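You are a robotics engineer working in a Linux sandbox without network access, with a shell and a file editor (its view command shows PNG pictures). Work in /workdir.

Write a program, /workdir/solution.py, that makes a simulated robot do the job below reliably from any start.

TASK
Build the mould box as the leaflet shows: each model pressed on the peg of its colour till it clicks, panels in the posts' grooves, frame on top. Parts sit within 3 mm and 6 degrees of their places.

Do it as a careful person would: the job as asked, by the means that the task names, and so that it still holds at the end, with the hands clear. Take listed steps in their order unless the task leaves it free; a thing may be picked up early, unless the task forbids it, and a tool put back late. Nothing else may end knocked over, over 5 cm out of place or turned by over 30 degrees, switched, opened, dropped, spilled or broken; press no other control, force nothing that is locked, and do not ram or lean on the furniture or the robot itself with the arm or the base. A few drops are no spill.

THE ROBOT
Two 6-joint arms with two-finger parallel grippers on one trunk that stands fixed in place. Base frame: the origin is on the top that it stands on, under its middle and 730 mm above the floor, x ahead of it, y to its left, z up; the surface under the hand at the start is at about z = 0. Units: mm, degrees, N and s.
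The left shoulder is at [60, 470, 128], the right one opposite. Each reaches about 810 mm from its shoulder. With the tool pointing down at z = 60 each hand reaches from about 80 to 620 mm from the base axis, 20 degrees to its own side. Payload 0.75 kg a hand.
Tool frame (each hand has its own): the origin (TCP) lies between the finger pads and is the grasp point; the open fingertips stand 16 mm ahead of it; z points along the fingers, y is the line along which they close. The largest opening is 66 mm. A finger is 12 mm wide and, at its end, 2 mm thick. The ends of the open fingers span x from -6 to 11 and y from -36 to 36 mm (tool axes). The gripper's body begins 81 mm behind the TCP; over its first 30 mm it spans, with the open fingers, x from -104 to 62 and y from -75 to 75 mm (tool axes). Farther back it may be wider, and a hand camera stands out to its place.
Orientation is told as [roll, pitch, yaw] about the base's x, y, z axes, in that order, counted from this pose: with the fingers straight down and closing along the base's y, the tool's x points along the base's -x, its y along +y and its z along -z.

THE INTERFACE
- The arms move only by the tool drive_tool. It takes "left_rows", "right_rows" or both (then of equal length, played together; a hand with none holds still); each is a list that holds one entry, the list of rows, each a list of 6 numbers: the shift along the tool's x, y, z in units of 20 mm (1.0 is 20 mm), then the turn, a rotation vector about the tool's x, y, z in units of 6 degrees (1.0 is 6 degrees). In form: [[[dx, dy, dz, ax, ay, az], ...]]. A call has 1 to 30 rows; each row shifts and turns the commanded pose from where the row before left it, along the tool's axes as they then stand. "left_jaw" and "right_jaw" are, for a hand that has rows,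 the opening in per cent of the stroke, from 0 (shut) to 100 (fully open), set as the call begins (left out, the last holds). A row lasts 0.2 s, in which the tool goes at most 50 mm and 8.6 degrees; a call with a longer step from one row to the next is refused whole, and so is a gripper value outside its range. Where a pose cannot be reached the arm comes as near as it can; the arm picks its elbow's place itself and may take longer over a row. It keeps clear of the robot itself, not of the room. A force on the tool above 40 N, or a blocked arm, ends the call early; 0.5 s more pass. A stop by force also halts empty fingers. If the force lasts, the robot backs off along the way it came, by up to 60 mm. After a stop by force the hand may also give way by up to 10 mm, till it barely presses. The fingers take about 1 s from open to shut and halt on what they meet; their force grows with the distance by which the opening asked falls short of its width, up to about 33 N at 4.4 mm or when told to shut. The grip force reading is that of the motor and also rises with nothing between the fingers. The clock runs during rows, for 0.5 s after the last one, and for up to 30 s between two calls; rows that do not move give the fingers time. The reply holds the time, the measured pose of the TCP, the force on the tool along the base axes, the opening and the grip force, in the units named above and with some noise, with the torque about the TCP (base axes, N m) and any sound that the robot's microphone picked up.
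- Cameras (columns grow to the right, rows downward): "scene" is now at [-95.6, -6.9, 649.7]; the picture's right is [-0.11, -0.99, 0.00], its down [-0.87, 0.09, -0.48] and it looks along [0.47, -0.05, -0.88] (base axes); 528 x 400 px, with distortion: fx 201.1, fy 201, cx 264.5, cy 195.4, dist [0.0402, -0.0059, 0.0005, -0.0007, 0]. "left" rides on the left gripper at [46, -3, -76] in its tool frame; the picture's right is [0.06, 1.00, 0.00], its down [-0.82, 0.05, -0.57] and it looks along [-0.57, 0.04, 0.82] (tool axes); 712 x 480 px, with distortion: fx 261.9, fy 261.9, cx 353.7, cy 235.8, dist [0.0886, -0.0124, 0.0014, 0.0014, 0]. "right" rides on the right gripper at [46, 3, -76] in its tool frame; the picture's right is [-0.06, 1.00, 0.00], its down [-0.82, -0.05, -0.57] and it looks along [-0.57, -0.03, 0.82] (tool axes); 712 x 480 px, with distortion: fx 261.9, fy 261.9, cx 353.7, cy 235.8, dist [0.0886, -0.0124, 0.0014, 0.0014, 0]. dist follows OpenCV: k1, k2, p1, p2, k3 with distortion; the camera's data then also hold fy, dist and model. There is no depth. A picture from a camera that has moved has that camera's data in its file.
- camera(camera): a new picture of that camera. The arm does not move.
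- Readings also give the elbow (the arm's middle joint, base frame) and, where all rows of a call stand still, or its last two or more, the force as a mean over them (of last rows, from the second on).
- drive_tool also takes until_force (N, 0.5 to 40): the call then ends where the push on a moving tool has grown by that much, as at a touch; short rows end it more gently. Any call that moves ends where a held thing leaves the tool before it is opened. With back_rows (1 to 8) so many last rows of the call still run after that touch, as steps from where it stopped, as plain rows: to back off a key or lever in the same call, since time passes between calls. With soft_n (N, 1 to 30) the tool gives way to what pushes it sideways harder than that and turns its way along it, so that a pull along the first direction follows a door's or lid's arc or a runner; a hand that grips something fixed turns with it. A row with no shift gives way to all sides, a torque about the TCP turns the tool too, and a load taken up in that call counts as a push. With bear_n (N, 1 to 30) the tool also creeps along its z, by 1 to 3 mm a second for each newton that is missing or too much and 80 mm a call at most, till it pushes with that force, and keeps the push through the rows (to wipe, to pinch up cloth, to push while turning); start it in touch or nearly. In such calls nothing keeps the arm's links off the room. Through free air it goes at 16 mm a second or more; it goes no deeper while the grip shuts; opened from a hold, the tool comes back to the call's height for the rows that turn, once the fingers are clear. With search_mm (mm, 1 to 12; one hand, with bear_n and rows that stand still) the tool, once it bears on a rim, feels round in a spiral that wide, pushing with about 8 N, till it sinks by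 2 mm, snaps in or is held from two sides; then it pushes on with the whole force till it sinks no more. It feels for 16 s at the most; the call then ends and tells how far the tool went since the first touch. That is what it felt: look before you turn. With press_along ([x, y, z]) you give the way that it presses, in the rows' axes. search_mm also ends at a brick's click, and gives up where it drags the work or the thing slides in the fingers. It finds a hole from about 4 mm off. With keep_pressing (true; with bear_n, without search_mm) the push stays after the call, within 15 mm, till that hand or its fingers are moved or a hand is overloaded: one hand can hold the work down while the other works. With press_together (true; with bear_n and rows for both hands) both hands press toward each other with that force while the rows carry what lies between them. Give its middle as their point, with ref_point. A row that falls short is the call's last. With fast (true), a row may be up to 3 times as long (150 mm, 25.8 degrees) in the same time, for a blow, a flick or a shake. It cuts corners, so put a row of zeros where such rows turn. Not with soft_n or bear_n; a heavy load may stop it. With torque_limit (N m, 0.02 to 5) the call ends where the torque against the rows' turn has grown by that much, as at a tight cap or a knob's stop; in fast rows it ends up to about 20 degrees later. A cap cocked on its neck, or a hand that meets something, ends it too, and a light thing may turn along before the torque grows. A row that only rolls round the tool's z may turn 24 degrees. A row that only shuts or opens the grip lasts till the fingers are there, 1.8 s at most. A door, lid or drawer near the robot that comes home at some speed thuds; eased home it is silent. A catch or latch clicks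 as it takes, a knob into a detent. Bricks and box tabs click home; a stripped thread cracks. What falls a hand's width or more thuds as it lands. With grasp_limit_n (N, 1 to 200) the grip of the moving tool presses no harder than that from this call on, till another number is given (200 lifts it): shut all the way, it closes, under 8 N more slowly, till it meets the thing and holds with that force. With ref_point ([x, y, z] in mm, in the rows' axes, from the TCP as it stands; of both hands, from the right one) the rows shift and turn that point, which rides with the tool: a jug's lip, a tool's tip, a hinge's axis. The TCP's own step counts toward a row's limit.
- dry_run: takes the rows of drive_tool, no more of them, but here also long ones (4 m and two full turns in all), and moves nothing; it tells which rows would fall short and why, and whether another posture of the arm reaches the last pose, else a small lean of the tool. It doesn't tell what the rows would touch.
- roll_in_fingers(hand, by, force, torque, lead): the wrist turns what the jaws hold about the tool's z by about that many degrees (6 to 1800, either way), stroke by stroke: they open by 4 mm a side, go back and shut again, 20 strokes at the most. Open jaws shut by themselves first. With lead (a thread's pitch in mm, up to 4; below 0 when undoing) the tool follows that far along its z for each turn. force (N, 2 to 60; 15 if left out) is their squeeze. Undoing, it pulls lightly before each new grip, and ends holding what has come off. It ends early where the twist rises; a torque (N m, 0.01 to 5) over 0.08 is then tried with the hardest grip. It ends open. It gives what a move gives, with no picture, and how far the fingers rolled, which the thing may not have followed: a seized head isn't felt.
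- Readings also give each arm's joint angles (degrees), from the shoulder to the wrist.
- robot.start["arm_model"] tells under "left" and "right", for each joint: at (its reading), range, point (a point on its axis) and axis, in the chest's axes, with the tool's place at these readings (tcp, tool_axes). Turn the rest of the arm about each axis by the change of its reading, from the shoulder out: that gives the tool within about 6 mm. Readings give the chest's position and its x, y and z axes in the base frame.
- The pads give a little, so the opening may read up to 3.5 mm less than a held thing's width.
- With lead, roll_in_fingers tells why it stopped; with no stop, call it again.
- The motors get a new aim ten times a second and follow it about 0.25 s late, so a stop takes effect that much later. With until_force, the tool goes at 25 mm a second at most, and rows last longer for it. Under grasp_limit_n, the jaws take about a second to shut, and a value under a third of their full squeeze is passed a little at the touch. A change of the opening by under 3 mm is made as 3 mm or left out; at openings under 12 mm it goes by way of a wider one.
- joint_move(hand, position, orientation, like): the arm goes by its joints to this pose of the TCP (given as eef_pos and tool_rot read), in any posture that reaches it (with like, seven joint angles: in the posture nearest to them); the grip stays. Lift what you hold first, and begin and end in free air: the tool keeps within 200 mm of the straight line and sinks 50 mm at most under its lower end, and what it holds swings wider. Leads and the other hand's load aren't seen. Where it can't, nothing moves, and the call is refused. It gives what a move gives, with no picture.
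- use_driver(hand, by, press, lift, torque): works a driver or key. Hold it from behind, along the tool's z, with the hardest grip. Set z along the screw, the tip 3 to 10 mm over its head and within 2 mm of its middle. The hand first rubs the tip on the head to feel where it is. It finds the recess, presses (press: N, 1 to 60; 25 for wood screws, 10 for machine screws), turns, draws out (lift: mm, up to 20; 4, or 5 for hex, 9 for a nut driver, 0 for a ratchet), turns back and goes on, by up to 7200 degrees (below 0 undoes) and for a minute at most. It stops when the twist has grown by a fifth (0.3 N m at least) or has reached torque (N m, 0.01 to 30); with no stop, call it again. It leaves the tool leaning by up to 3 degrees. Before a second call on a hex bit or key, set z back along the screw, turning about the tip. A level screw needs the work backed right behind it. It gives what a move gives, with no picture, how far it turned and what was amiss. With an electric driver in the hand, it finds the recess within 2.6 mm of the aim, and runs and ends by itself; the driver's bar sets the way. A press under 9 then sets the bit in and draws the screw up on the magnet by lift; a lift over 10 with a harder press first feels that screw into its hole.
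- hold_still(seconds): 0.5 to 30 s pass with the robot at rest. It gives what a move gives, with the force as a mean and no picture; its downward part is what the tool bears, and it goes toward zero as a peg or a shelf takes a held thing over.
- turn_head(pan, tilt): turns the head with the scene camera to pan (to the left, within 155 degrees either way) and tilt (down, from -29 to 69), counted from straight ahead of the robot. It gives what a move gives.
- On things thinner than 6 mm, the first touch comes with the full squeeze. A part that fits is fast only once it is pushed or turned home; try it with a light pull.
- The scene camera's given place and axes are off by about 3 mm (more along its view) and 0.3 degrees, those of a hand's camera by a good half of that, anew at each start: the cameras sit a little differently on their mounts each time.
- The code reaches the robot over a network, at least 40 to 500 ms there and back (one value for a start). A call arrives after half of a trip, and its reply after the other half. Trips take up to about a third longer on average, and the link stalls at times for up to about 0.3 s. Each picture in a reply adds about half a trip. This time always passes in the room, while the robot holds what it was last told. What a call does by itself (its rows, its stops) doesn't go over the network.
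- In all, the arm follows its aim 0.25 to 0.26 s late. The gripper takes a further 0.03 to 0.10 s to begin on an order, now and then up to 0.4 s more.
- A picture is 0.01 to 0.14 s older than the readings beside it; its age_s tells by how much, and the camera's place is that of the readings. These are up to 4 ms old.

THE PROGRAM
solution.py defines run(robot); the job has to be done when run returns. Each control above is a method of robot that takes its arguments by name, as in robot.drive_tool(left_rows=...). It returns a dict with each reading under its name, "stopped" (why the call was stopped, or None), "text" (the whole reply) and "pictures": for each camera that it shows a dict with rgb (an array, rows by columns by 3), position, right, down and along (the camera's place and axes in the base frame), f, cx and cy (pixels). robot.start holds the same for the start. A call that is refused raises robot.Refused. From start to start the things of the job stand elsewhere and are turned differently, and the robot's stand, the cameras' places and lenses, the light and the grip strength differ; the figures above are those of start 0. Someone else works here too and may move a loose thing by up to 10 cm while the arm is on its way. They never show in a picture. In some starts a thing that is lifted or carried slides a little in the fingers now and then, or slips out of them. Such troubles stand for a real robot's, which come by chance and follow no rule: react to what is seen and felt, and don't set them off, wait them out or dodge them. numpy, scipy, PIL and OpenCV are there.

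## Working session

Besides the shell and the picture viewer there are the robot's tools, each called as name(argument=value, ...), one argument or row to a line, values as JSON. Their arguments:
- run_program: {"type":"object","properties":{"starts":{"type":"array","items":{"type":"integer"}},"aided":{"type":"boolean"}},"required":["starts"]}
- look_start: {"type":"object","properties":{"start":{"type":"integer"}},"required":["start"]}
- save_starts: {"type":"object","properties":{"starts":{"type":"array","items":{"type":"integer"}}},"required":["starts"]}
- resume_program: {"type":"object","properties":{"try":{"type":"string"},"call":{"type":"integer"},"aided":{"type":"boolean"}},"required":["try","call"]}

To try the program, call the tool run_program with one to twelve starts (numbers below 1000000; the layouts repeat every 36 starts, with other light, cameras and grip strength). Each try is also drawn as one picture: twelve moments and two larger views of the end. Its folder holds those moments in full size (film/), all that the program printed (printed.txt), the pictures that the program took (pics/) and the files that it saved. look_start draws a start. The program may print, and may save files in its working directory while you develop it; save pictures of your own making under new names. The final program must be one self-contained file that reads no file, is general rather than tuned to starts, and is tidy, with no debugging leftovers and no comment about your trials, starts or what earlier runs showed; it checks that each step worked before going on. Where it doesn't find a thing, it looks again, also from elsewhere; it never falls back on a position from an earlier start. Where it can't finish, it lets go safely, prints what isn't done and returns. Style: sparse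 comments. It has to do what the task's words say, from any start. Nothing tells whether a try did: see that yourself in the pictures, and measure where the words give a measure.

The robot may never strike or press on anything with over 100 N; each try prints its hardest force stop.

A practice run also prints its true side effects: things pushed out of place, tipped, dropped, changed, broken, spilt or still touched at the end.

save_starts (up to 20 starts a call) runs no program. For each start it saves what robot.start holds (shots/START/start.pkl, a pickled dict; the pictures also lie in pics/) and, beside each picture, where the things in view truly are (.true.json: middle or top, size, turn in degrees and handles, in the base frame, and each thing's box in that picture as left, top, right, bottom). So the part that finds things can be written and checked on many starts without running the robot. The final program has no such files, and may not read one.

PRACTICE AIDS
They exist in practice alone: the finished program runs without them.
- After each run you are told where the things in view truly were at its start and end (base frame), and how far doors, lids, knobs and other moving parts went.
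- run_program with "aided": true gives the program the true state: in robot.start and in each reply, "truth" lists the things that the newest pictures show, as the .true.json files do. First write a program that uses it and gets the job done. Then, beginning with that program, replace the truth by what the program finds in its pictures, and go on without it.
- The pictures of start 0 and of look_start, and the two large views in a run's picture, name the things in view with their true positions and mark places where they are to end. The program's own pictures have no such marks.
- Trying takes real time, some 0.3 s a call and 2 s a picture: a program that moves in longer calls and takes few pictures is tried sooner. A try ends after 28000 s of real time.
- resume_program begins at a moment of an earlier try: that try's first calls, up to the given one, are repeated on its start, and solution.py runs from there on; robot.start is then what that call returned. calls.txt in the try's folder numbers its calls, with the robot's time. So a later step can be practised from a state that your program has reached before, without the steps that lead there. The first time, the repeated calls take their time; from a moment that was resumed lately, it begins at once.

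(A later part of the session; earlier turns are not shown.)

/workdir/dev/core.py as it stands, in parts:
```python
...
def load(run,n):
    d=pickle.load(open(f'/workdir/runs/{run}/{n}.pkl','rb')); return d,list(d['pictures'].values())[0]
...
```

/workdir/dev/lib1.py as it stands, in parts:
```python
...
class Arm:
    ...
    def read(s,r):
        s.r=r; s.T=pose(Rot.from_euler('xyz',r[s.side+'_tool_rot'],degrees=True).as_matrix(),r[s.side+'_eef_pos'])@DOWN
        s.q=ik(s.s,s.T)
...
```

```bash
cd /workdir && cat src/h_work.py dev/tail.py dev/build.py dev/fits.py dev/core.py; ls runs/011_start1/pics | head -20; head -30 runs/011_start1/calls.txt
```

```text
# ---------------------------------------------------------------- the job

class Job(Table):
    def travel(self, arm, goal, opening=None):
        space, load = self.space(arm), None
        widest = max(arm.opening, opening or 0)
        if arm.held:
            points = np.vstack([arm.held.kind.shape.lines[:, :3], arm.held.kind.shape.corners])
            points = apply(arm.held.local, points[::len(points) // 60 + 1])
            load, widest = np.c_[points, np.full(len(points), 2.0)], arm.held.gripped
        up, over = space.above(arm.T, widest, load), space.above(goal, widest, load)
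        route = space.route(inverse(arm.sign, up), inverse(arm.sign, over), widest, load)
        arm.parked = False
        if opening is not None and opening > arm.opening:
            arm.follow([line(arm.sign, arm.T, up)])
            arm.follow([route, line(arm.sign, over, goal)], opening)
        else:
            arm.follow([line(arm.sign, arm.T, up), route, line(arm.sign, over, goal)], opening)

    def park(self, arm):
        if not arm.parked:
            self.travel(arm, shift(300, -470 * arm.sign, 220) @ DOWN)
            arm.parked = True

    def use(self, sign):
        arm, other = sorted(self.arms, key=lambda arm: arm.sign != sign)
        self.park(other)
        return arm

    def look_round(self, tries=3):
        """Surveys the table with the arms out of the way, from other head angles too if something is missing."""
        for arm in self.arms:
            self.park(arm)
        for pan, tilt in [(0, 60), (-14, 52), (14, 67)][:tries]:
            self.robot.turn_head(pan=pan, tilt=tilt)
            self.survey()
            if all(len(self.of_kind(kind)) >= max(len(kind.seats), 1) for kind in [BASE, RACK, FRAME, POST] + MODELS):
                break

    def calibrate(self, arm, marks):
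        """Learns the arm's joint offsets and its camera's seat from views of things whose shapes are known."""
        self.use(arm.sign)
        places, sightings, taken, space = {mark: mark.T for mark in marks}, [], [], self.space(arm)
        options = {mark: [option for distance in (115, 165) for option in
                          zip(*space.viewpoints(mark.middle, distance, (0, 18, 34, 48), 35))] for mark in marks}
        for mark in [marks[i] for i in (0, 0, 1, 1, 1, 0, 0, 0, 1, 1)]:
            if not options[mark]:
                continue

            def worth(option):
                T, q = option
                novelty = min([norm((q - other) * [0.7, 1, 1, 0.8, 1, 0.45]) for other in taken], default=T[2, 3] / 2)
                return min(novelty, 110) - 0.12 * abs(q - arm.q).max() - 1.1 * max(0, angle_between(T[:3, 2], (0, 0, -1)) - 20)

            T, q = max(options[mark], key=worth)
            taken.append(q)
            self.travel(arm, T, 66)
            view = self.look(arm)
            try:
                found = self.seek(view, mark, 40 if len(sightings) < 2 else 20, UNCALIBRATED)
            except Lost:
                continue
            weight = inv(np.linalg.cholesky(found.spread + np.diag(np.repeat([0.3, 0.1], 3) ** 2)))
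            sightings.append((mark, arm.reading, inv(view.T) @ found.T, weight))
            arm.offsets, arm.mount, solved, misses = calibration(arm, sightings, places)
            note("calibration", arm.side, mark.kind.name, arm.offsets, untwist(inv(arm.nominal_mount) @ arm.mount), misses, [T[:3, 3] for T in solved.values()])  # DBG
            for thing, T in solved.items():
                thing.put(T)
            if len(sightings) >= 7:
                break
        if len(sightings) < 5 or np.sort(misses)[-2] > 4:
            raise Lost(f"the {arm.side} arm's views don't agree")
        arm.calibrated = True

    def view_of(self, thing, shun, distance=75, arms=None):
        """Brings a hand's camera to look at the thing, from another side than the postures in shun."""
        options = []
        for arm in arms or self.arms:
            target = thing.middle
            for T, q in zip(*self.space(arm).viewpoints(target, distance + thing.kind.shape.radius, (0, 18, 34, 48))):
                cost = angle_between(T[:3, 2], (0, 0, -1)) / 14 + abs(q[5]) / 120 + abs(q - arm.q).max() / 200 + arm.parked
                cost += norm(target[:2] - (60, -470 * arm.sign)) / 150 + max(0, 1 - within_limits(q) / 15)
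                options.append((cost + sum(4 * (norm(q - other) < 70) for other in shun), arm, T, q))
        if not options:
            raise Lost(f"no hand can get a view of the {thing.kind.name}")
        _, arm, T, q = min(options, key=lambda option: option[0])
        shun.append(q)
        self.travel(self.use(arm.sign), T, 66)
        return self.look(arm)

    def study(self, thing):
        shun = []
        for _ in range(2):
            try:
                return self.sight(self.view_of(thing, shun), thing)
            except Lost as trouble:
                failure = trouble
        self.phantoms.append(thing.middle[:2])
        self.things.remove(thing)
        raise failure

    def plan(self, thing):
        kind, arm = thing.kind, thing.holder
        planner = Planner(kind, [self.space(each, thing) for each in self.arms])
        source = planner.holding(arm.sign, thing.T, arm.T) if arm in self.arms else planner.table(thing.T, 40)
        taken = [other.seat for other in self.of_kind(kind)]
        seats = {i: self.base.T @ T for i, T in enumerate(kind.seats) if i not in taken}
        carry = planner.plan(thing.T, source, seats, self.free_spots(thing))
        note("plan", kind.name, carry.cost, carry.sign, carry.seat, carry.goal[:3, 3], "lean", angle_between((thing.T @ carry.hold)[:3, 2], (0, 0, -1)), angle_between((carry.goal @ carry.hold)[:3, 2], (0, 0, -1)))  # DBG
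        if not np.isfinite(carry.cost):
            raise Trouble(f"no way to bring the {kind.name} to its place")
        return carry

    def pick(self, thing, carry):
        arm, before = self.use(carry.sign), thing.T
        self.travel(arm, thing.T @ carry.hold @ BACKED, carry.grip.opening)
        self.sight(self.look(arm), thing)
        off = change(before @ carry.hold, thing.T @ carry.hold)
        if norm(off[:3]) > 12 or norm(off[3:]) > 12:
            raise Trouble(f"the {thing.kind.name} has moved")
        goal, pads = thing.T @ carry.hold, (PAD_MIDDLE, 0, 8)
        arm.glide(goal @ shift(z=-7), pads, 0.6, pace=10)
        arm.settle(goal, pads, 0.6, 0.6)
        arm.jaws(0)
        note("gripped", arm.width, carry.grip.width, untwist(inv(goal) @ arm.T))  # DBG
        if abs(arm.width + 1.2 - carry.grip.width) > 3.5:
            arm.jaws(carry.grip.opening)
            thing.studied = thing.holder is not None
            raise Trouble(f"the fingers missed the {thing.kind.name}")
        slid = untwist(inv(arm.T) @ goal) * [1, 0, 1, 0, 1, 0]
        thing.holder, thing.local, thing.gripped, thing.seat = arm, twist(slid) @ inv(carry.hold), arm.width, None
        arm.held = thing
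        arm.glide(shift(z=24) @ arm.T, pads, thing.kind.lever, pace=6)
        return arm

    def check_hold(self, view, arm):
        """Measures how the part sits in the fingers."""
        thing, own = arm.held, view.counted_from(arm.T)
        shape = thing.kind.shape
        found = fit([own], shape, thing.local, HELD, [thing])
        if found.share < SURE:
            poses = [about(np.array([PAD_MIDDLE, 0, 8]), ry(a)) @ thing.local for a in range(-32, 33, 4)]
            found = best_of([found, track(own, shape, poses, 14, HELD, [thing], (0, 2))])
        show(own, "held " + thing.kind.name, shape, found, [thing], untwist(found.T @ inv(thing.local)))  # DBG
        if found.share < 0.33:
            raise Trouble(f"can't see how the {thing.kind.name} sits in the fingers")
        thing.local = found.T
        self.furnish(view, [arm])

    def see_base(self, view):
        """The base's pose as this picture has it, which also takes up what the calibration leaves."""
        base, slack = self.base, (4, 4, 1.5, 0.5, 0.5, 1.5)
        shape, but = self.assembly(base)
        found = best_of([fit([view], shape, base.T, slack, but), track(view, shape, [base.T], 8, slack, but)])
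        show(view, "base", shape, found, but, change(base.T, found.T))  # DBG
        if found.share < FAIR:
            raise Lost("the base isn't where it was")
        base.put(levelled(found.T, BASE_TOP))
        return found.T

    def line_up(self, arm, place):
        """Holds the part just over its seat, by sight; returns the seat's pose."""
        thing = arm.held
        kind = thing.kind
        for gap in (8, 2.5, 2.5, 2.5, 2.5, 2.5):
            view = self.look(arm)
            self.check_hold(view, arm)
            seat = self.see_base(view) @ place
            off = change(shift(z=kind.entry + 2.5) @ seat, thing.T)
            note("line up", off)  # DBG
            if norm(off[:2]) < 0.4 and abs(off[2]) < 1.6 and kind.lever * norm(off[3:]) < 0.6:
                break
            gap = 8 if off[2] > 11 else 2.5
            arm.settle(shift(z=kind.entry + gap) @ seat @ inv(thing.local), thing.local[:3, 3], kind.lever, 0.25 if gap < 8 else 1)
        return seat

    def insert(self, arm, index):
        thing = arm.held
        kind, place = thing.kind, thing.kind.seats[index]

        def height():
            return change(seat, thing.T)[2]

        def lower_to(level, pace):
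            arm.glide(shift(z=level - height()) @ arm.T, thing.local[:3, 3], kind.lever, pace, free=level > kind.entry)
            note("lowered", level, change(seat, thing.T), arm.force, arm.clicked)  # DBG

        for _ in range(5):
            seat = self.line_up(arm, place)
            lower_to(kind.entry - 4.5, 3)
            if height() < kind.entry - 2.5:
                break
            lower_to(kind.entry + 3, 4)
        else:
            raise Trouble(f"the {kind.name} won't enter its seat")
        lower_to(-1, 6)
        clicked = arm.clicked
        for force in (5, 10, 15, 20, 25, 30, 35):
            if clicked or kind not in MODELS and height() < 1.2 and force > 5:
                break
            arm.bear(shift(z=-max(height(), 0) - 0.5) @ arm.T, thing.local[:3, 3], force)
            clicked = arm.clicked
            note("bear", force, change(seat, thing.T), arm.force, arm.clicked)  # DBG
        arm.send([arm.q] * 2, free=False)
        thing.seat = index
        self.let_go(arm, self.base.T @ place, self.base)
        view = self.look(arm)
        seat = self.see_base(view) @ place
        found = fit([view], kind.shape, seat, (2, 2, 3, 3, 3, 3), [thing])
        show(view, "seated " + kind.name, kind.shape, found, [thing], change(seat, found.T))  # DBG

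    def let_go(self, arm, T, holder=None):
        thing, arm.held = arm.held, None
        thing.put(T, holder)
        arm.jaws(min(thing.gripped + 14, 66))
        arm.glide(shift(z=34) @ arm.T, (0, 0, 0), 1, pace=9)

    def set_down(self, arm, goal):
        thing = arm.held
        self.check_hold(self.look(arm), arm)
        tool, foot = goal @ inv(thing.local), apply(thing.local, thing.kind.shape.middle)
        arm.settle(shift(z=3) @ tool, foot, thing.kind.lever, 1)
        arm.glide(shift(z=-1.5) @ tool, foot, thing.kind.lever, pace=2.5, free=False)
        note("set down", change(goal, thing.T), arm.force)  # DBG
        arm.send([arm.q], free=False)
        self.let_go(arm, goal)
        self.sight(self.look(arm), thing)

    def deliver(self, arm, carry):
        thing = arm.held
        if carry.seat is None:
            self.travel(arm, shift(z=22) @ carry.goal @ inv(thing.local))
            return self.set_down(arm, carry.goal)
        seat = self.base.T @ thing.kind.seats[carry.seat]
        thing.local = thing.local @ inv(carry.goal) @ seat
        self.travel(arm, shift(z=thing.kind.entry + 20) @ seat @ inv(thing.local))
        self.insert(arm, carry.seat)

    def advance(self, kind):
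        """Takes one part of this kind a step nearer to its seat."""
        waiting = [thing for thing in self.of_kind(kind) if thing.seat is None]
        if not waiting:
            raise Lost(f"no {kind.name} is in sight")
        thing = max(waiting, key=lambda thing: (thing.holder in self.arms, thing.studied and not thing.holder, abs(thing.middle[1])))
        if thing.holder in self.arms:
            return self.deliver(thing.holder, self.plan(thing))
        if not thing.studied and not thing.holder:
            self.study(thing)
        carry = self.plan(thing)
        self.deliver(self.pick(thing, carry), carry)

    def seated(self, kind):
        return sum(thing.seat is not None for thing in self.of_kind(kind))

    def prepare(self):
        self.look_round()
        for arm, kind in zip(self.arms, (FRAME, RACK)):
            for _ in range(3):
                if not arm.calibrated:
                    try:
                        self.calibrate(arm, [self.base, self.of_kind(kind)[0]][::arm.sign])
                    except Lost as trouble:
                        print(trouble)
                        self.look_round()

    def build(self):
        self.prepare()
        for kind in MODELS + [POST, LONG, SHORT, FRAME]:
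            for _ in range(6 + 3 * len(kind.seats)):
                if self.seated(kind) == len(kind.seats):
                    break
                checkpoint(self, kind)  # DBG
                try:
                    self.advance(kind)
                except Trouble as trouble:
                    print(trouble)
                    failed(self, trouble)  # DBG
                    if isinstance(trouble, Dropped):
                        for arm in self.arms:
                            if arm.held:
                                self.things.remove(arm.held)
                                arm.held = None
                    if isinstance(trouble, (Lost, Dropped)):
                        self.look_round()
        for arm in self.arms:
            self.park(arm)


def run(robot):
    Job(robot).build()


# ======== development only
import os as _os, threading as _th, pickle as _pk, time as _tm, traceback as _tb
np.set_printoptions(precision=2, suppress=True, linewidth=200)
_S = dict(t=0.0, n=0, pic=0, truth=None, fails=0, log=None, shown=0)


def _fmt(a):
    if isinstance(a, float):
        return f"{a:.2f}"
    if isinstance(a, (list, tuple)):
        return "[" + ", ".join(map(_fmt, a)) + "]"
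    return str(a)


def note(*a):
    if _S["log"] is None:
        _S["log"] = open("log.txt", "w")
    _S["log"].write(f"{_S['n']:4d} {_S['t']:6.1f} " + " ".join(map(_fmt, a)) + "\n")
    _S["log"].flush()


def trace(arm, reply, n):
    extra = [l for l in reply["text"].split("\n") if not any(l.startswith(k) for k in ("time", "left", "right", "chest", "head"))]
    note("   .", arm.side[0], n, arm.T[:3, 3].round(1), "lag", arm.command - arm.reading, "F", arm.force, "w", arm.width, reply["stopped"] or "", *extra)


def show(view, name, shape, found, but, *more):
    _S["shown"] += 1
    note("fit", _S["shown"], name, found.share, round(found.length), found.T[:3, 3], *more)
    uv = view.edges(shape, found.T, but)[1] if found.length else np.zeros((0, 2))
    _pk.dump((_S["n"], _S["cam"], name, found.share, uv), open(f"fit{_S['shown']:03d}.pkl", "wb"))


def check(job):
    names = {"base": "mould base", "post": "corner post", "frame": "tie frame", "long panel": "long side panel", "short panel": "short side panel", "leaflet": "mould box leaflet"}
    out = []
    for thing in job.things:
        true = [t for t in _S["truth"] or [] if t["name"] in (names.get(thing.kind.name, thing.kind.name), "model " + thing.kind.name)]
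        d = min([norm(np.array(t["centre"][:2]) - thing.middle[:2]) for t in true], default=-1)
        out.append(f"{thing.kind.name}{thing.middle.round()}{heading(thing.T[:3, 0]):.0f}:{d:.0f}")
    note("world", *out)


class _Stop(Exception):
    pass


def checkpoint(job, kind):
    note("==", kind.name)
    if kind.name == STOP_AT:
        raise _Stop


def failed(job, trouble):
    note("!! TROUBLE", type(trouble).__name__, trouble)
    _S["fails"] += 1
    if _S["fails"] >= MAX_FAILS:
        raise _Stop


class _Spy:
    def __init__(self, robot):
        self.robot, self.start, self.Refused = robot, robot.start, robot.Refused
        self.file = open("replies.pkl", "wb")
        _pk.dump(dict(robot.start), self.file)

    def __getattr__(self, name):
        def call(**k):
            reply = getattr(self.robot, name)(**k)
            _S["n"] += 1
            _S["t"] = reply.get("time", _S["t"])
            if name == "camera":
                _S["cam"] = k["camera"]
                _S["truth"] = reply.get("truth")
            light = dict(reply)
            light["pictures"] = {c: {**p, "rgb": None} for c, p in reply.get("pictures", {}).items()}
            _pk.dump((name, k, light), self.file)
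            self.file.flush()
            return reply
        return call


_run = run


def run(robot):
    def bite():
        print("WATCHDOG", flush=True)
        _os._exit(3)
    timer = _th.Timer(WATCHDOG, bite)
    timer.daemon = True
    timer.start()
    began = _tm.time()
    try:
        _run(_Spy(robot))
    except _Stop:
        print("stopped early")
    except Exception:
        note(_tb.format_exc())
        print(_tb.format_exc()[-700:])
    print("calls", _S["n"], "sim", _S["t"], "real", round(_tm.time() - began), "cpu", round(_tm.process_time()))
import sys,glob
# build.py final | build.py KEY=VALUE ...
text=''.join(open(f).read().rstrip('\n')+'\n\n\n' for f in sorted(glob.glob('/workdir/src/*.py'))).rstrip('\n')+'\n'
if sys.argv[1:]==['final']:
    text=''.join(l for l in text.splitlines(True) if not l.rstrip().endswith('# DBG'))
else:
    o=dict(STOP_AT='None',MAX_FAILS='6',WATCHDOG='2400'); o.update(a.split('=') for a in sys.argv[1:])
    text+=open('/workdir/dev/tail.py').read()+''.join(f'{k} = {v if v.isdigit() or v=="None" else repr(v)}\n' for k,v in o.items())
open('/workdir/solution.py','w').write(text); compile(text,'solution.py','exec'); print(len(text.splitlines()),'lines')
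# fits.py RUN n1 n2 ... [z=zoom] [h=halfsize]: overlays of numbered fits
from core import *
a=[x for x in sys.argv[2:] if '=' not in x]; o=dict(z='2',h='0',nc='3',raw='0'); o.update(x.split('=') for x in sys.argv[2:] if '=' in x)
run=sys.argv[1] if sys.argv[1][0]=='/' else '/workdir/runs/'+sys.argv[1]; z=float(o['z']); ims=[]
for grp in a:
    im=None
    for k,n in enumerate(grp.split('+')):
        call,cam,name,share,uv=pickle.load(open(f'{run}/fit{int(n):03d}.pkl','rb'))
        if im is None:
            rgb=cv2.imread(f'{run}/pics/{call:03d}_{cam}.png')[...,::-1]; im=canvas(rgb,z,215/np.percentile(rgb,98)); c=(uv.min(0)+uv.max(0))/2 if len(uv) else (356,240); title=f'{n} {name} {share:.2f}'
        if o['raw']=='0': dots(im,uv,z,[(0,255,0),(255,0,255)][k%2],.9)
    if float(o['h']): im=crop(im,c,float(o['h']),z)
    cv2.putText(im,title,(4,16),0,.55,(0,255,255),1,cv2.LINE_AA); ims.append(im)
sheet(ims,min(int(o['nc']),len(ims)))
import glob,pickle,json,sys,os
def _load(parts='abc'):
    for f in sorted(glob.glob('/workdir/src/*.py')):
        if os.path.basename(f)[0] in parts: exec(compile(open(f).read(),f,'exec'),globals())
_load(os.environ.get('PARTS','abcdefgh'))
np.set_printoptions(precision=2,suppress=True,linewidth=170)
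def load(run,n):
    d=pickle.load(open(f'/workdir/runs/{run}/{n}.pkl','rb')); return d,list(d['pictures'].values())[0]
def canvas(rgb,z=2,gain=1.):
    return cv2.resize((255*np.clip(gain*rgb[...,::-1]/255.,0,1)**.7).astype(np.uint8),None,fx=z,fy=z,interpolation=cv2.INTER_CUBIC)
def dots(im,uv,z=2,col=(0,255,0),r=1.):
    for u in (np.asarray(uv)+.5)*z-.5:
        if abs(u).max()<1e4: cv2.circle(im,tuple((u*16).astype(int)),int(16*r),col,-1,cv2.LINE_AA,4)
    return im
def crop(im,c,h,z):
    x,y=(np.array(c)*z).astype(int); h=int(h*z)
    p=cv2.copyMakeBorder(im,2*h,2*h,2*h,2*h,0); x=np.clip(x,-h,im.shape[1]+h-1); y=np.clip(y,-h,im.shape[0]+h-1)
    return p[y+h:y+3*h,x+h:x+3*h].copy()
def sheet(ims,nc,name='a'):
    h=max(i.shape[0] for i in ims); w=max(i.shape[1] for i in ims)
    ims=[cv2.copyMakeBorder(i,0,h-i.shape[0],0,w-i.shape[1],0) for i in ims]
    while len(ims)%nc: ims.append(ims[0]*0)
    cv2.imwrite(f'/workdir/view/{name}.png',np.vstack([np.hstack(ims[i:i+nc]) for i in range(0,len(ims),nc)]))
000_left.json
000_left.png
000_right.json
000_right.png
000_scene.json
000_scene.png
007_scene.json
007_scene.png
010_right.json
010_right.png
016_right.json
016_right.png
024_right.json
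024_right.png
027_right.json
027_right.png
030_right.json
030_right.png
034_right.json
034_right.png
1 1.0 s joint_move
2 1.9 s joint_move
3 4.6 s drive_tool
4 8.2 s drive_tool
5 9.4 s turn_head
6 9.6 s camera
7 20.8 s drive_tool
8 20.9 s camera
9 22.9 s drive_tool
10 29.6 s drive_tool
11 31.3 s drive_tool
12 32.7 s drive_tool
13 32.9 s camera
14 35.4 s drive_tool
15 42.1 s drive_tool
16 45.9 s drive_tool
17 47.3 s drive_tool
18 47.5 s camera
19 53.0 s drive_tool
20 53.2 s camera
21 61.1 s drive_tool
22 61.3 s camera
23 68.5 s drive_tool
24 70.2 s drive_tool
25 70.3 s camera
26 77.2 s drive_tool
27 77.4 s camera
28 81.0 s drive_tool
29 87.7 s drive_tool
30 88.7 s drive_tool
```

```bash
cd /workdir && python3 - <<'E'
import re
s=open('dev/fits.py').read()
s=s.replace("rgb=cv2.imread(f'{run}/pics/{call:03d}_{cam}.png')[...,::-1]","rgb=cv2.imread(picfile(run,call))[...,::-1]")
open('dev/fits.py','w').write(s)
open('dev/core.py','a').write('''
def replies(run):
    f=open((run if run[0]=='/' else '/workdir/runs/'+run)+'/replies.pkl','rb'); out=[]
    try:
        for _ in range(100000): out.append(pickle.load(f))
    except Exception: pass
    return out
_PF={}
def picfile(run,call):
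    run=run if run[0]=='/' else '/workdir/runs/'+run
    if run not in _PF:
        R=replies(run); calls=[i for i,r in enumerate(R) if i and r[0]=='camera']
        files=sorted((f for f in glob.glob(run+'/pics/*.png') if int(os.path.basename(f).split('_')[0])>0),key=lambda f:int(os.path.basename(f).split('_')[0]))
        _PF[run]=dict(zip(calls,files[len(files)-len(calls):] if len(files)>len(calls) else files))
    return _PF[run][call]
''')
E
ls runs/011_start1/pics/*.png | wc -l; grep -c camera runs/011_start1/calls.txt; cd dev; python3 fits.py 011_start1 19 20 21+22 33+34 z=1.5 nc=2; sed -n 60,175p ../runs/011_start1/log.txt | cut -c1-230
```

```text
110
107
  42  118.2    . l 4 [302.4 -28.  178.4] lag [ 0.02 -0.69 -1.29  0.21  0.28 -0.3 ] F [-3.5  9.7 -5.1] w 66.10 
  43  124.8    . l 32 [288.6  12.5 194.1] lag [ 0.28 -2.6   1.24 -1.07 -1.41  6.32] F [ 3.9 -9.2  0.9] w 66.10 
  44  125.9    . l 32 [285.4  13.4 193.3] lag [ 0.08 -1.99 -0.07  0.02 -0.03  0.22] F [ 2.8 -9.7  0.8] w 66.10 
  45  127.8    . l 6 [283.9  14.7  88.3] lag [-0.11 -0.04  0.19 -1.2  -0.6   0.8 ] F [-0.5 -1.8  2.7] w 66.10 
  46  127.8 fit 16 base 0.75 1417 [339.31 -51.45  16.96]
  46  127.8 calibration left base [-1.22 -0.24  0.47  2.52 -1.01  1.95] [-1.03  0.75 -2.74 -0.09 -0.02 -0.01] [1.45 0.52 1.06 1.29 1.15] [[402.1  188.69  -0.78], [338.43 -50.79  15.93]]
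  47  135.1    . l 25 [366.9 234.5 165.7] lag [-0.12  0.12 -0.01  0.25 -0.19 -0.15] F [ 0.8 -0.7  5. ] w 66.10 
  48  135.1 fit 17 slotted block 0.87 1802 [401.78 188.44  -1.37]
  48  135.1 calibration left slotted block [-1.24 -0.19  0.41  2.55 -1.02  1.89] [-0.99  0.82 -2.81 -0.08 -0.04 -0.03] [1.18 0.53 1.24 1.38 1.33 1.22] [[402.3  188.44  -0.86], [338.62 -50.96  15.91]]
  49  140.3    . l 15 [450.7 194.7 168.6] lag [-0.08 -1.68 -0.11  0.02 -0.04  0.01] F [10.6 -8.   4. ] w 66.10 
  50  140.3 fit 18 slotted block 0.81 1915 [402.23 188.28  -0.44]
  50  140.3 calibration left slotted block [-1.26 -0.18  0.37  2.58 -1.06  1.81] [-0.78  0.8  -2.56 -0.05 -0.09 -0.06] [1.31 0.51 1.32 1.4  1.74 1.21 2.04] [[402.72 188.14  -0.84], [338.86 -51.3   15.88]]
  50  140.3 == cask
  51  148.2    . l 26 [300.9 469.9 222.1] lag [-0.13 -1.42  0.09  0.05  0.14 -0.25] F [ 7.2 -0.3  4.1] w 66.10 
  52  150.3    . r 7 [ 319.5 -429.5  110.3] lag [-0.34  0.65 -0.14  0.17 -0.41 -0.28] F [ 0.9 -1.   4.2] w 66.10 
  53  150.3 fit 19 cask 0.72 242 [ 338.24 -434.71    7.99]
  53  150.3 plan cask 2.11 1 0 [338.86 -51.3   15.88] lean 41.03 38.00
  54  157.9    . r 19 [ 291.1 -429.7   46.1] lag [-0.43 -0.46 -0.27 -0.53 -0.24  0.11] F [ 5.7  4.4 -0.9] w 39.10 
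  55  157.9 fit 20 cask 0.63 288 [ 337.4  -434.83    8.28]
  56  159.7    . r 3 [ 307.8 -432.9   24.2] lag [-0.38  0.63 -0.83 -0.55  0.02  0.17] F [-5.6 -2.3  0.8] w 39.10 
  57  160.6    . r 1 [ 311.5 -430.8   20.1] lag [-0.54  0.41 -0.82 -0.77 -0.31  0.24] F [-5.9 -1.5  1.8] w 39.10 
  58  161.5    . r 1 [ 312.9 -430.3   20.8] lag [ 0.06  0.34 -0.71 -0.08  0.71  0.2 ] F [-5.  -1.9  2.1] w 39.10 
  59  162.4    . r 1 [ 313.2 -432.8   21.7] lag [ 0.08  0.32 -0.62 -0.22  0.25  0.14] F [-3.8 -3.7  1.4] w 39.10 
  60  163.3    . r 1 [ 312.6 -430.3   21. ] lag [-0.22  0.2  -0.6   0.12 -0.3  -0.19] F [-5.6 -1.1  1. ] w 39.10 
  61  164.2    . r 1 [ 312.9 -430.7   21.1] lag [-0.05  0.2  -0.56  0.7   0.39 -0.49] F [-2.2 -0.9  0.9] w 39.10 
  62  165.4    . r 1 [ 312.9 -431.3   21.7] lag [-0.21  0.28 -0.54  0.01  0.04 -0.17] F [-2.6 -3.8  1.6] w 22.40 
  62  165.4 gripped 22.40 24.20 [-1.11  0.31  0.05  1.29  1.    0.12]
  63  167.1    . r 5 [ 311.5 -432.2   46.2] lag [-0.18 -1.11 -0.88  0.7   0.1  -0.76] F [ 1.4  0.5 -3.8] w 22.40 
  64  173.5    . r 28 [339.6 -59.6 177.2] lag [-0.01 -0.16 -1.05  0.43  0.32 -0.33] F [-5.8 -7.1 -1.9] w 22.40 
  65  175.3    . r 5 [338.6 -57.7  71.8] lag [-0.03 -0.29  0.14  0.34 -0.36  0.15] F [1.1 0.9 2.7] w 22.40 
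  66  175.3 fit 21 held cask 0.67 329 [-10.25  -0.18  26.32] [ 0.64 -0.23  0.41 -0.07 -1.12 -0.06]
  66  175.3 fit 22 base 0.85 1670 [338.56 -50.25  15.82] [-0.3   1.05 -0.05 -0.03 -0.04  0.27]
  66  175.3 line up [-0.7   0.51 18.28 -0.9  -0.36  0.4 ]
  67  177.0    . r 2 [338.  -59.4  58.3] lag [ 0.07 -0.16 -0.16 -0.16 -0.19  0.46] F [ 0.7 -0.7  3.4] w 22.40 
  68  177.0 fit 23 held cask 0.67 323 [-10.38  -0.1   26.19] [ 0.1  -0.04 -0.04 -0.19 -0.49 -0.17]
  68  177.0 fit 24 base 0.83 1835 [338.79 -50.36  15.7 ] [ 0.23 -0.11  0.7  -0.   -0.1   0.  ]
  68  177.0 line up [-0.58 -1.55  4.84 -2.    0.01 -0.28]
  69  178.3    . r 1 [339.5 -58.9  52.7] lag [ 0.12 -0.21  0.1   0.77 -0.23 -0.52] F [0.8 0.4 3.7] w 22.40 
  70  179.2    . r 1 [338.1 -57.7  52.7] lag [ 0.13 -0.29  0.21  0.39 -0.34 -0.29] F [1.5 0.  3.3] w 22.40 
  71  180.3    . r 1 [337.5 -59.4  51.2] lag [-0.3  -0.27 -0.08  0.53  0.47 -0.36] F [1.6 1.8 1.4] w 22.40 
  72  181.2    . r 1 [337.6 -58.6  52.2] lag [-0.43 -0.28 -0.1   0.64  0.56 -0.54] F [0.  1.5 1.3] w 22.40 
  73  182.1    . r 1 [338.4 -59.7  51.7] lag [-0.37 -0.35 -0.12  0.8   0.51 -0.61] F [0.7 1.5 1.9] w 22.40 
  74  182.1 fit 25 held cask 0.63 323 [-10.58  -0.13  26.32] [-0.05 -0.07  0.19 -0.08 -0.33 -0.06]
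  74  182.1 fit 26 base 0.84 1869 [338.44 -50.21  15.81] [-0.35  0.15  0.81 -0.05 -0.03  0.03]
  74  182.1 line up [-1.14 -1.73 -1.9  -1.45  0.28  0.23]
  75  183.4    . r 1 [338.5 -58.8  52.8] lag [-0.21 -0.52  0.08  0.46  0.14 -0.1 ] F [1.  2.5 1.9] w 22.40 
  76  184.3    . r 1 [338.3 -58.9  52.6] lag [-0.29 -0.52  0.09  0.5   0.29 -0.24] F [2.3 2.5 1.4] w 22.40 
  77  185.2    . r 1 [337.6 -59.4  52.2] lag [-0.34 -0.52  0.03  0.62  0.27 -0.54] F [0.7 3.3 0.7] w 22.40 
  78  186.1    . r 1 [337.5 -59.6  52.2] lag [-0.23 -0.57 -0.09  0.08  0.02  0.22] F [0.9 0.9 1.8] w 22.40 
  79  187.0    . r 1 [337.7 -60.3  52. ] lag [-0.26 -0.51 -0.21  0.44  0.03 -0.12] F [-1.1  0.1 -0.1] w 22.40 
  80  187.0 fit 27 held cask 0.64 322 [-10.7  -0.   26.3] [-0.02  0.03  0.03 -0.15 -0.23 -0.13]
  80  187.0 fit 28 base 0.86 1914 [338.51 -50.28  16.05] [ 0.07 -0.06  1.05 -0.04 -0.04 -0.02]
  80  187.0 line up [-2.01 -1.97 -1.57 -0.49  0.67  0.72]
  81  188.3    . r 1 [340.7 -60.   52.3] lag [-0.14 -0.68 -0.01  0.73 -0.07 -0.57] F [3.2 2.5 1.6] w 22.40 
  82  189.2    . r 1 [336.8 -59.8  51.7] lag [-0.19 -0.71 -0.2   0.43  0.23 -0.22] F [-1.3  0.7  0.3] w 22.40 
  83  190.1    . r 1 [336.9 -59.7  51.9] lag [-0.41 -0.71 -0.18  1.23  0.21 -1.29] F [1.5 1.7 1.6] w 22.40 
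  84  191.0    . r 1 [339.  -59.3  53.7] lag [-0.29 -0.7  -0.2   0.33  0.17 -0.11] F [1.6 1.4 0.4] w 22.40 
  85  191.9    . r 1 [339.3 -59.9  53.3] lag [-0.25 -0.69 -0.08  0.25  0.21 -0.17] F [-1.3  0.4  1.3] w 22.40 
  86  191.9 fit 29 held cask 0.61 332 [-10.95   0.13  26.38] [-0.01 -0.11  0.18 -0.39 -0.52 -0.35]
  86  191.9 fit 30 base 0.85 1867 [338.36 -50.39  15.82] [-0.14 -0.11  0.82 -0.05 -0.01  0.  ]
  86  191.9 line up [-0.48 -1.25 -0.46  0.3   0.36  0.47]
  87  193.3    . r 1 [340.1 -60.4  52.6] lag [-0.17 -0.77  0.05  0.7   0.08 -0.56] F [3.  2.6 0.6] w 22.40 
  88  194.2    . r 1 [337.8 -59.8  52.5] lag [-0.14 -0.81 -0.07 -0.01  0.46  0.39] F [ 2.9  1.6 -0.1] w 22.40 
  89  195.1    . r 1 [337.6 -60.2  52.1] lag [-0.19 -0.82 -0.08  0.2   0.41  0.15] F [1.3 2.7 0.2] w 22.40 
  90  196.0    . r 1 [336.8 -60.6  52.2] lag [-0.16 -0.79 -0.19  0.13  0.07  0.05] F [ 0.   0.7 -0.6] w 22.40 
  91  196.9    . r 1 [338.9 -60.2  53. ] lag [-0.13 -0.76 -0.2  -0.1  -0.19  0.25] F [2.9 1.1 1.8] w 22.40 
  92  196.9 fit 31 held cask 0.61 331 [-11.39   0.36  26.67] [-0.16 -0.22  0.41 -0.7  -0.61 -0.63]
  92  196.9 fit 32 base 0.86 1864 [338.52 -50.23  15.84] [ 0.16  0.16  0.84 -0.04 -0.03 -0.03]
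  92  196.9 line up [-0.48 -0.68 -1.07  0.5  -0.47  0.3 ]
  93  198.3    . r 1 [339.  -59.7  53.2] lag [-0.08 -0.86  0.01 -0.01 -0.25  0.37] F [1.9 1.8 0.8] w 22.40 
  94  199.2    . r 1 [338.1 -60.1  52.3] lag [-0.19 -0.9   0.05  0.22  0.31  0.07] F [0.6 2.  0.2] w 22.40 
  95  200.1    . r 1 [338.  -59.6  52.8] lag [-0.32 -0.94  0.11  0.69  0.43 -0.52] F [2.6 3.4 1.2] w 22.40 
  96  201.2    . r 1 [337.6 -60.1  52.3] lag [-0.43 -0.93 -0.06  0.44  0.66 -0.2 ] F [ 1.4  2.9 -0.4] w 22.40 
  97  202.1    . r 1 [337.6 -62.4  52.3] lag [-0.14 -0.87 -0.2   0.78  0.03 -0.41] F [-1.1  0.  -0.8] w 22.40 
  98  203.3    . r 3 [338.1 -60.9  53.2] lag [-0.25 -0.05 -0.22  0.54  0.13 -0.43] F [-1.3 -0.8  3.1] w 22.40 
  98  203.3 lowered 3.00 [-0.31 -0.41 10.2   1.56  0.38  0.46] [-1.3 -0.8  3.1] False
  99  204.2    . r 1 [338.1 -60.5  53.2] lag [-0.22 -0.91 -0.18  0.74  0.15 -0.48] F [ 1.4  2.7 -0.4] w 22.40 
  99  204.2 lowered 10.50 [-0.35  0.03 10.3   1.66  0.43  0.43] [ 1.4  2.7 -0.4] False
 100  204.2 fit 33 held cask 0.66 318 [-11.46   0.67  26.77] [-0.04 -0.03  0.12 -0.52 -0.07 -0.48]
 100  204.2 fit 34 base 0.87 1881 [338.35 -50.34  15.84] [-0.17 -0.11  0.84 -0.05  0.    0.01]
 100  204.2 line up [-1.74 -0.51 -0.54  1.59 -0.2   0.4 ]
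 101  205.6    . r 1 [339.8 -60.6  53.3] lag [-0.11 -1.04  0.14  1.07 -0.24 -0.73] F [4.1 3.6 0.4] w 22.40 
 102  206.6    . r 1 [338.2 -61.9  51. ] lag [-0.1  -1.06 -0.35 -0.1   0.71  0.4 ] F [ 5.   3.3 -0.3] w 22.40 
 103  207.6    . r 1 [335.8 -60.7  52.2] lag [-0.33 -1.   -0.44  0.53  0.66 -0.37] F [ 2.8  3.3 -0.9] w 22.40 
 104  208.5    . r 1 [337.9 -61.5  52.8] lag [-0.2  -1.01 -0.46  0.46 -0.04 -0.22] F [0.  0.6 0.1] w 22.40 
 105  209.6    . r 1 [338.5 -60.8  53.4] lag [-0.17 -1.04 -0.32  0.44 -0.13 -0.22] F [ 1.9  0.5 -1. ] w 22.40 
 106  209.6 fit 35 held cask 0.68 323 [-11.42   0.91  26.82] [-0.02 -0.05  0.03 -0.46  0.11 -0.42]
 106  209.6 fit 36 base 0.84 1865 [338.47 -50.31  15.92] [ 0.12  0.03  0.92 -0.07  0.    0.  ]
 106  209.6 line up [-0.97 -0.15 -0.04  2.78 -0.68 -0.08]
 107  210.9    . r 1 [340.2 -61.2  53.1] lag [-0.07 -1.14 -0.22  0.    0.21  0.35] F [4.2 4.8 0. ] w 22.40 
 108  212.0    . r 2 [337.3 -62.4  51.6] lag [-0.07 -1.14 -0.34  0.16  0.63 -0.1 ] F [-0.1  0.6 -2.3] w 22.40 
 109  212.9    . r 1 [336.8 -60.8  53.1] lag [-0.1  -1.16 -0.27  0.4   0.3  -0.31] F [ 1.3  0.8 -0.5] w 22.40 
 110  214.0    . r 2 [337.3 -60.9  53. ] lag [-0.12 -1.14 -0.31 -0.1  -0.22  0.41] F [ 1.3  0.3 -0.2] w 22.40 
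 111  215.1    . r 2 [337.6 -61.2  52.9] lag [-0.1  -1.12 -0.36 -0.35 -0.31  0.83] F [1.6 1.4 0.3] w 22.40 
 112  215.1 fit 37 held cask 0.68 315 [-11.39   1.18  26.75] [ 0.02  0.05 -0.06 -0.33  0.02 -0.3 ]
 112  215.1 fit 38 base 0.85 1894 [338.34 -50.17  15.75] [-0.14  0.15  0.75 -0.07  0.01 -0.05]
 112  215.1 line up [-1.63 -0.67 -0.76  2.95 -1.04 -0.19]
 113  216.6    . r 2 [340.4 -61.2  52.9] lag [-0.   -1.23 -0.01  0.33 -0.    0.03] F [ 4.4  2.5 -1.5] w 22.40 
 114  217.7    . r 2 [337.7 -61.2  52.5] lag [ 0.02 -1.27 -0.05 -0.31  0.43  0.4 ] F [ 2.8  3.8 -0.4] w 22.40 
 115  218.8    . r 2 [337.  -61.6  52.2] lag [-0.01 -1.2  -0.26 -0.57  0.54  0.62] F [ 3.   2.8 -0.5] w 22.40 
 116  219.8    . r 2 [336.7 -61.7  52.1] lag [-0.05 -1.19 -0.27  0.06  0.49  0.18] F [ 2.1  2.3 -0.9] w 22.40 
 117  220.9    . r 2 [337.2 -61.9  51.9] lag [-0.04 -1.18 -0.31  0.32  0.11  0.21] F [ 1.6  1.4 -1.6] w 22.40 
 118  220.9 fit 39 held cask 0.69 315 [-11.33   1.27  26.78] [ 0.01 -0.03  0.01 -0.18  0.11 -0.17]
 118  220.9 fit 40 base 0.86 1907 [338.53 -50.33  16.  ] [ 0.19 -0.16  1.   -0.03 -0.01  0.05]
 118  220.9 line up [-1.96 -1.04 -1.57  3.04 -1.23 -0.53]
 119  222.7    . r 2 [339.6 -60.4  54.2] lag [ 0.02 -1.29 -0.53  0.68 -0.03 -0.62] F [-1.1 -2.9 -1.6] w 22.40 
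 120  223.8    . r 2 [336.7 -60.6  54.3] lag [-0.12 -0.99 -0.97 -0.43  0.68  0.27] F [-3.7 -3.3 -1.1] w 22.40 
 121  224.7    . r 1 [336.8 -60.8  54.9] lag [-0.14 -0.77 -0.98 -0.31  0.29  0.75] F [-4.3 -3.8 -0.8] w 22.40 
 122  225.6    . r 1 [338.9 -60.2  56.2] lag [-0.14 -0.48 -0.82  0.01  0.22  0.6 ] F [-5.7 -4.7  0.9] w 22.40 
 123  226.4    . r 1 [339.1 -60.3  56.2] lag [-0.13 -0.13 -0.81 -0.01  0.38  0.46] F [-5.2 -4.5  1.8] w 22.40 
 124  226.4 fit 41 held cask 0.69 314 [-11.38   1.27  26.88] [-0.08 -0.04  0.1  -0.08  0.05 -0.07]
 124  226.4 fit 42 base 0.84 1888 [338.49 -49.98  16.1 ] [-0.04  0.35  1.1  -0.03 -0.03 -0.  ]
 124  226.4 line up [-0.35 -0.52  2.17  1.59 -0.77  0.03]
 125  227.8    . r 1 [339.1 -60.3  54.4] lag [-0.05 -0.1  -0.65  0.25  0.3   0.27] F [-5.2 -4.2  1.3] w 22.40 
 126  228.7    . r 1 [338.5 -60.4  53.4] lag [-0.02 -0.06 -0.8  -0.17  0.49  0.27] F [-1.8 -2.2  2.5] w 22.40 
 127  229.6    . r 1 [338.1 -60.2  52.9] lag [-0.09 -0.05 -0.94 -0.42  0.76  0.2 ] F [-5.1 -3.5  1.4] w 22.40 
```

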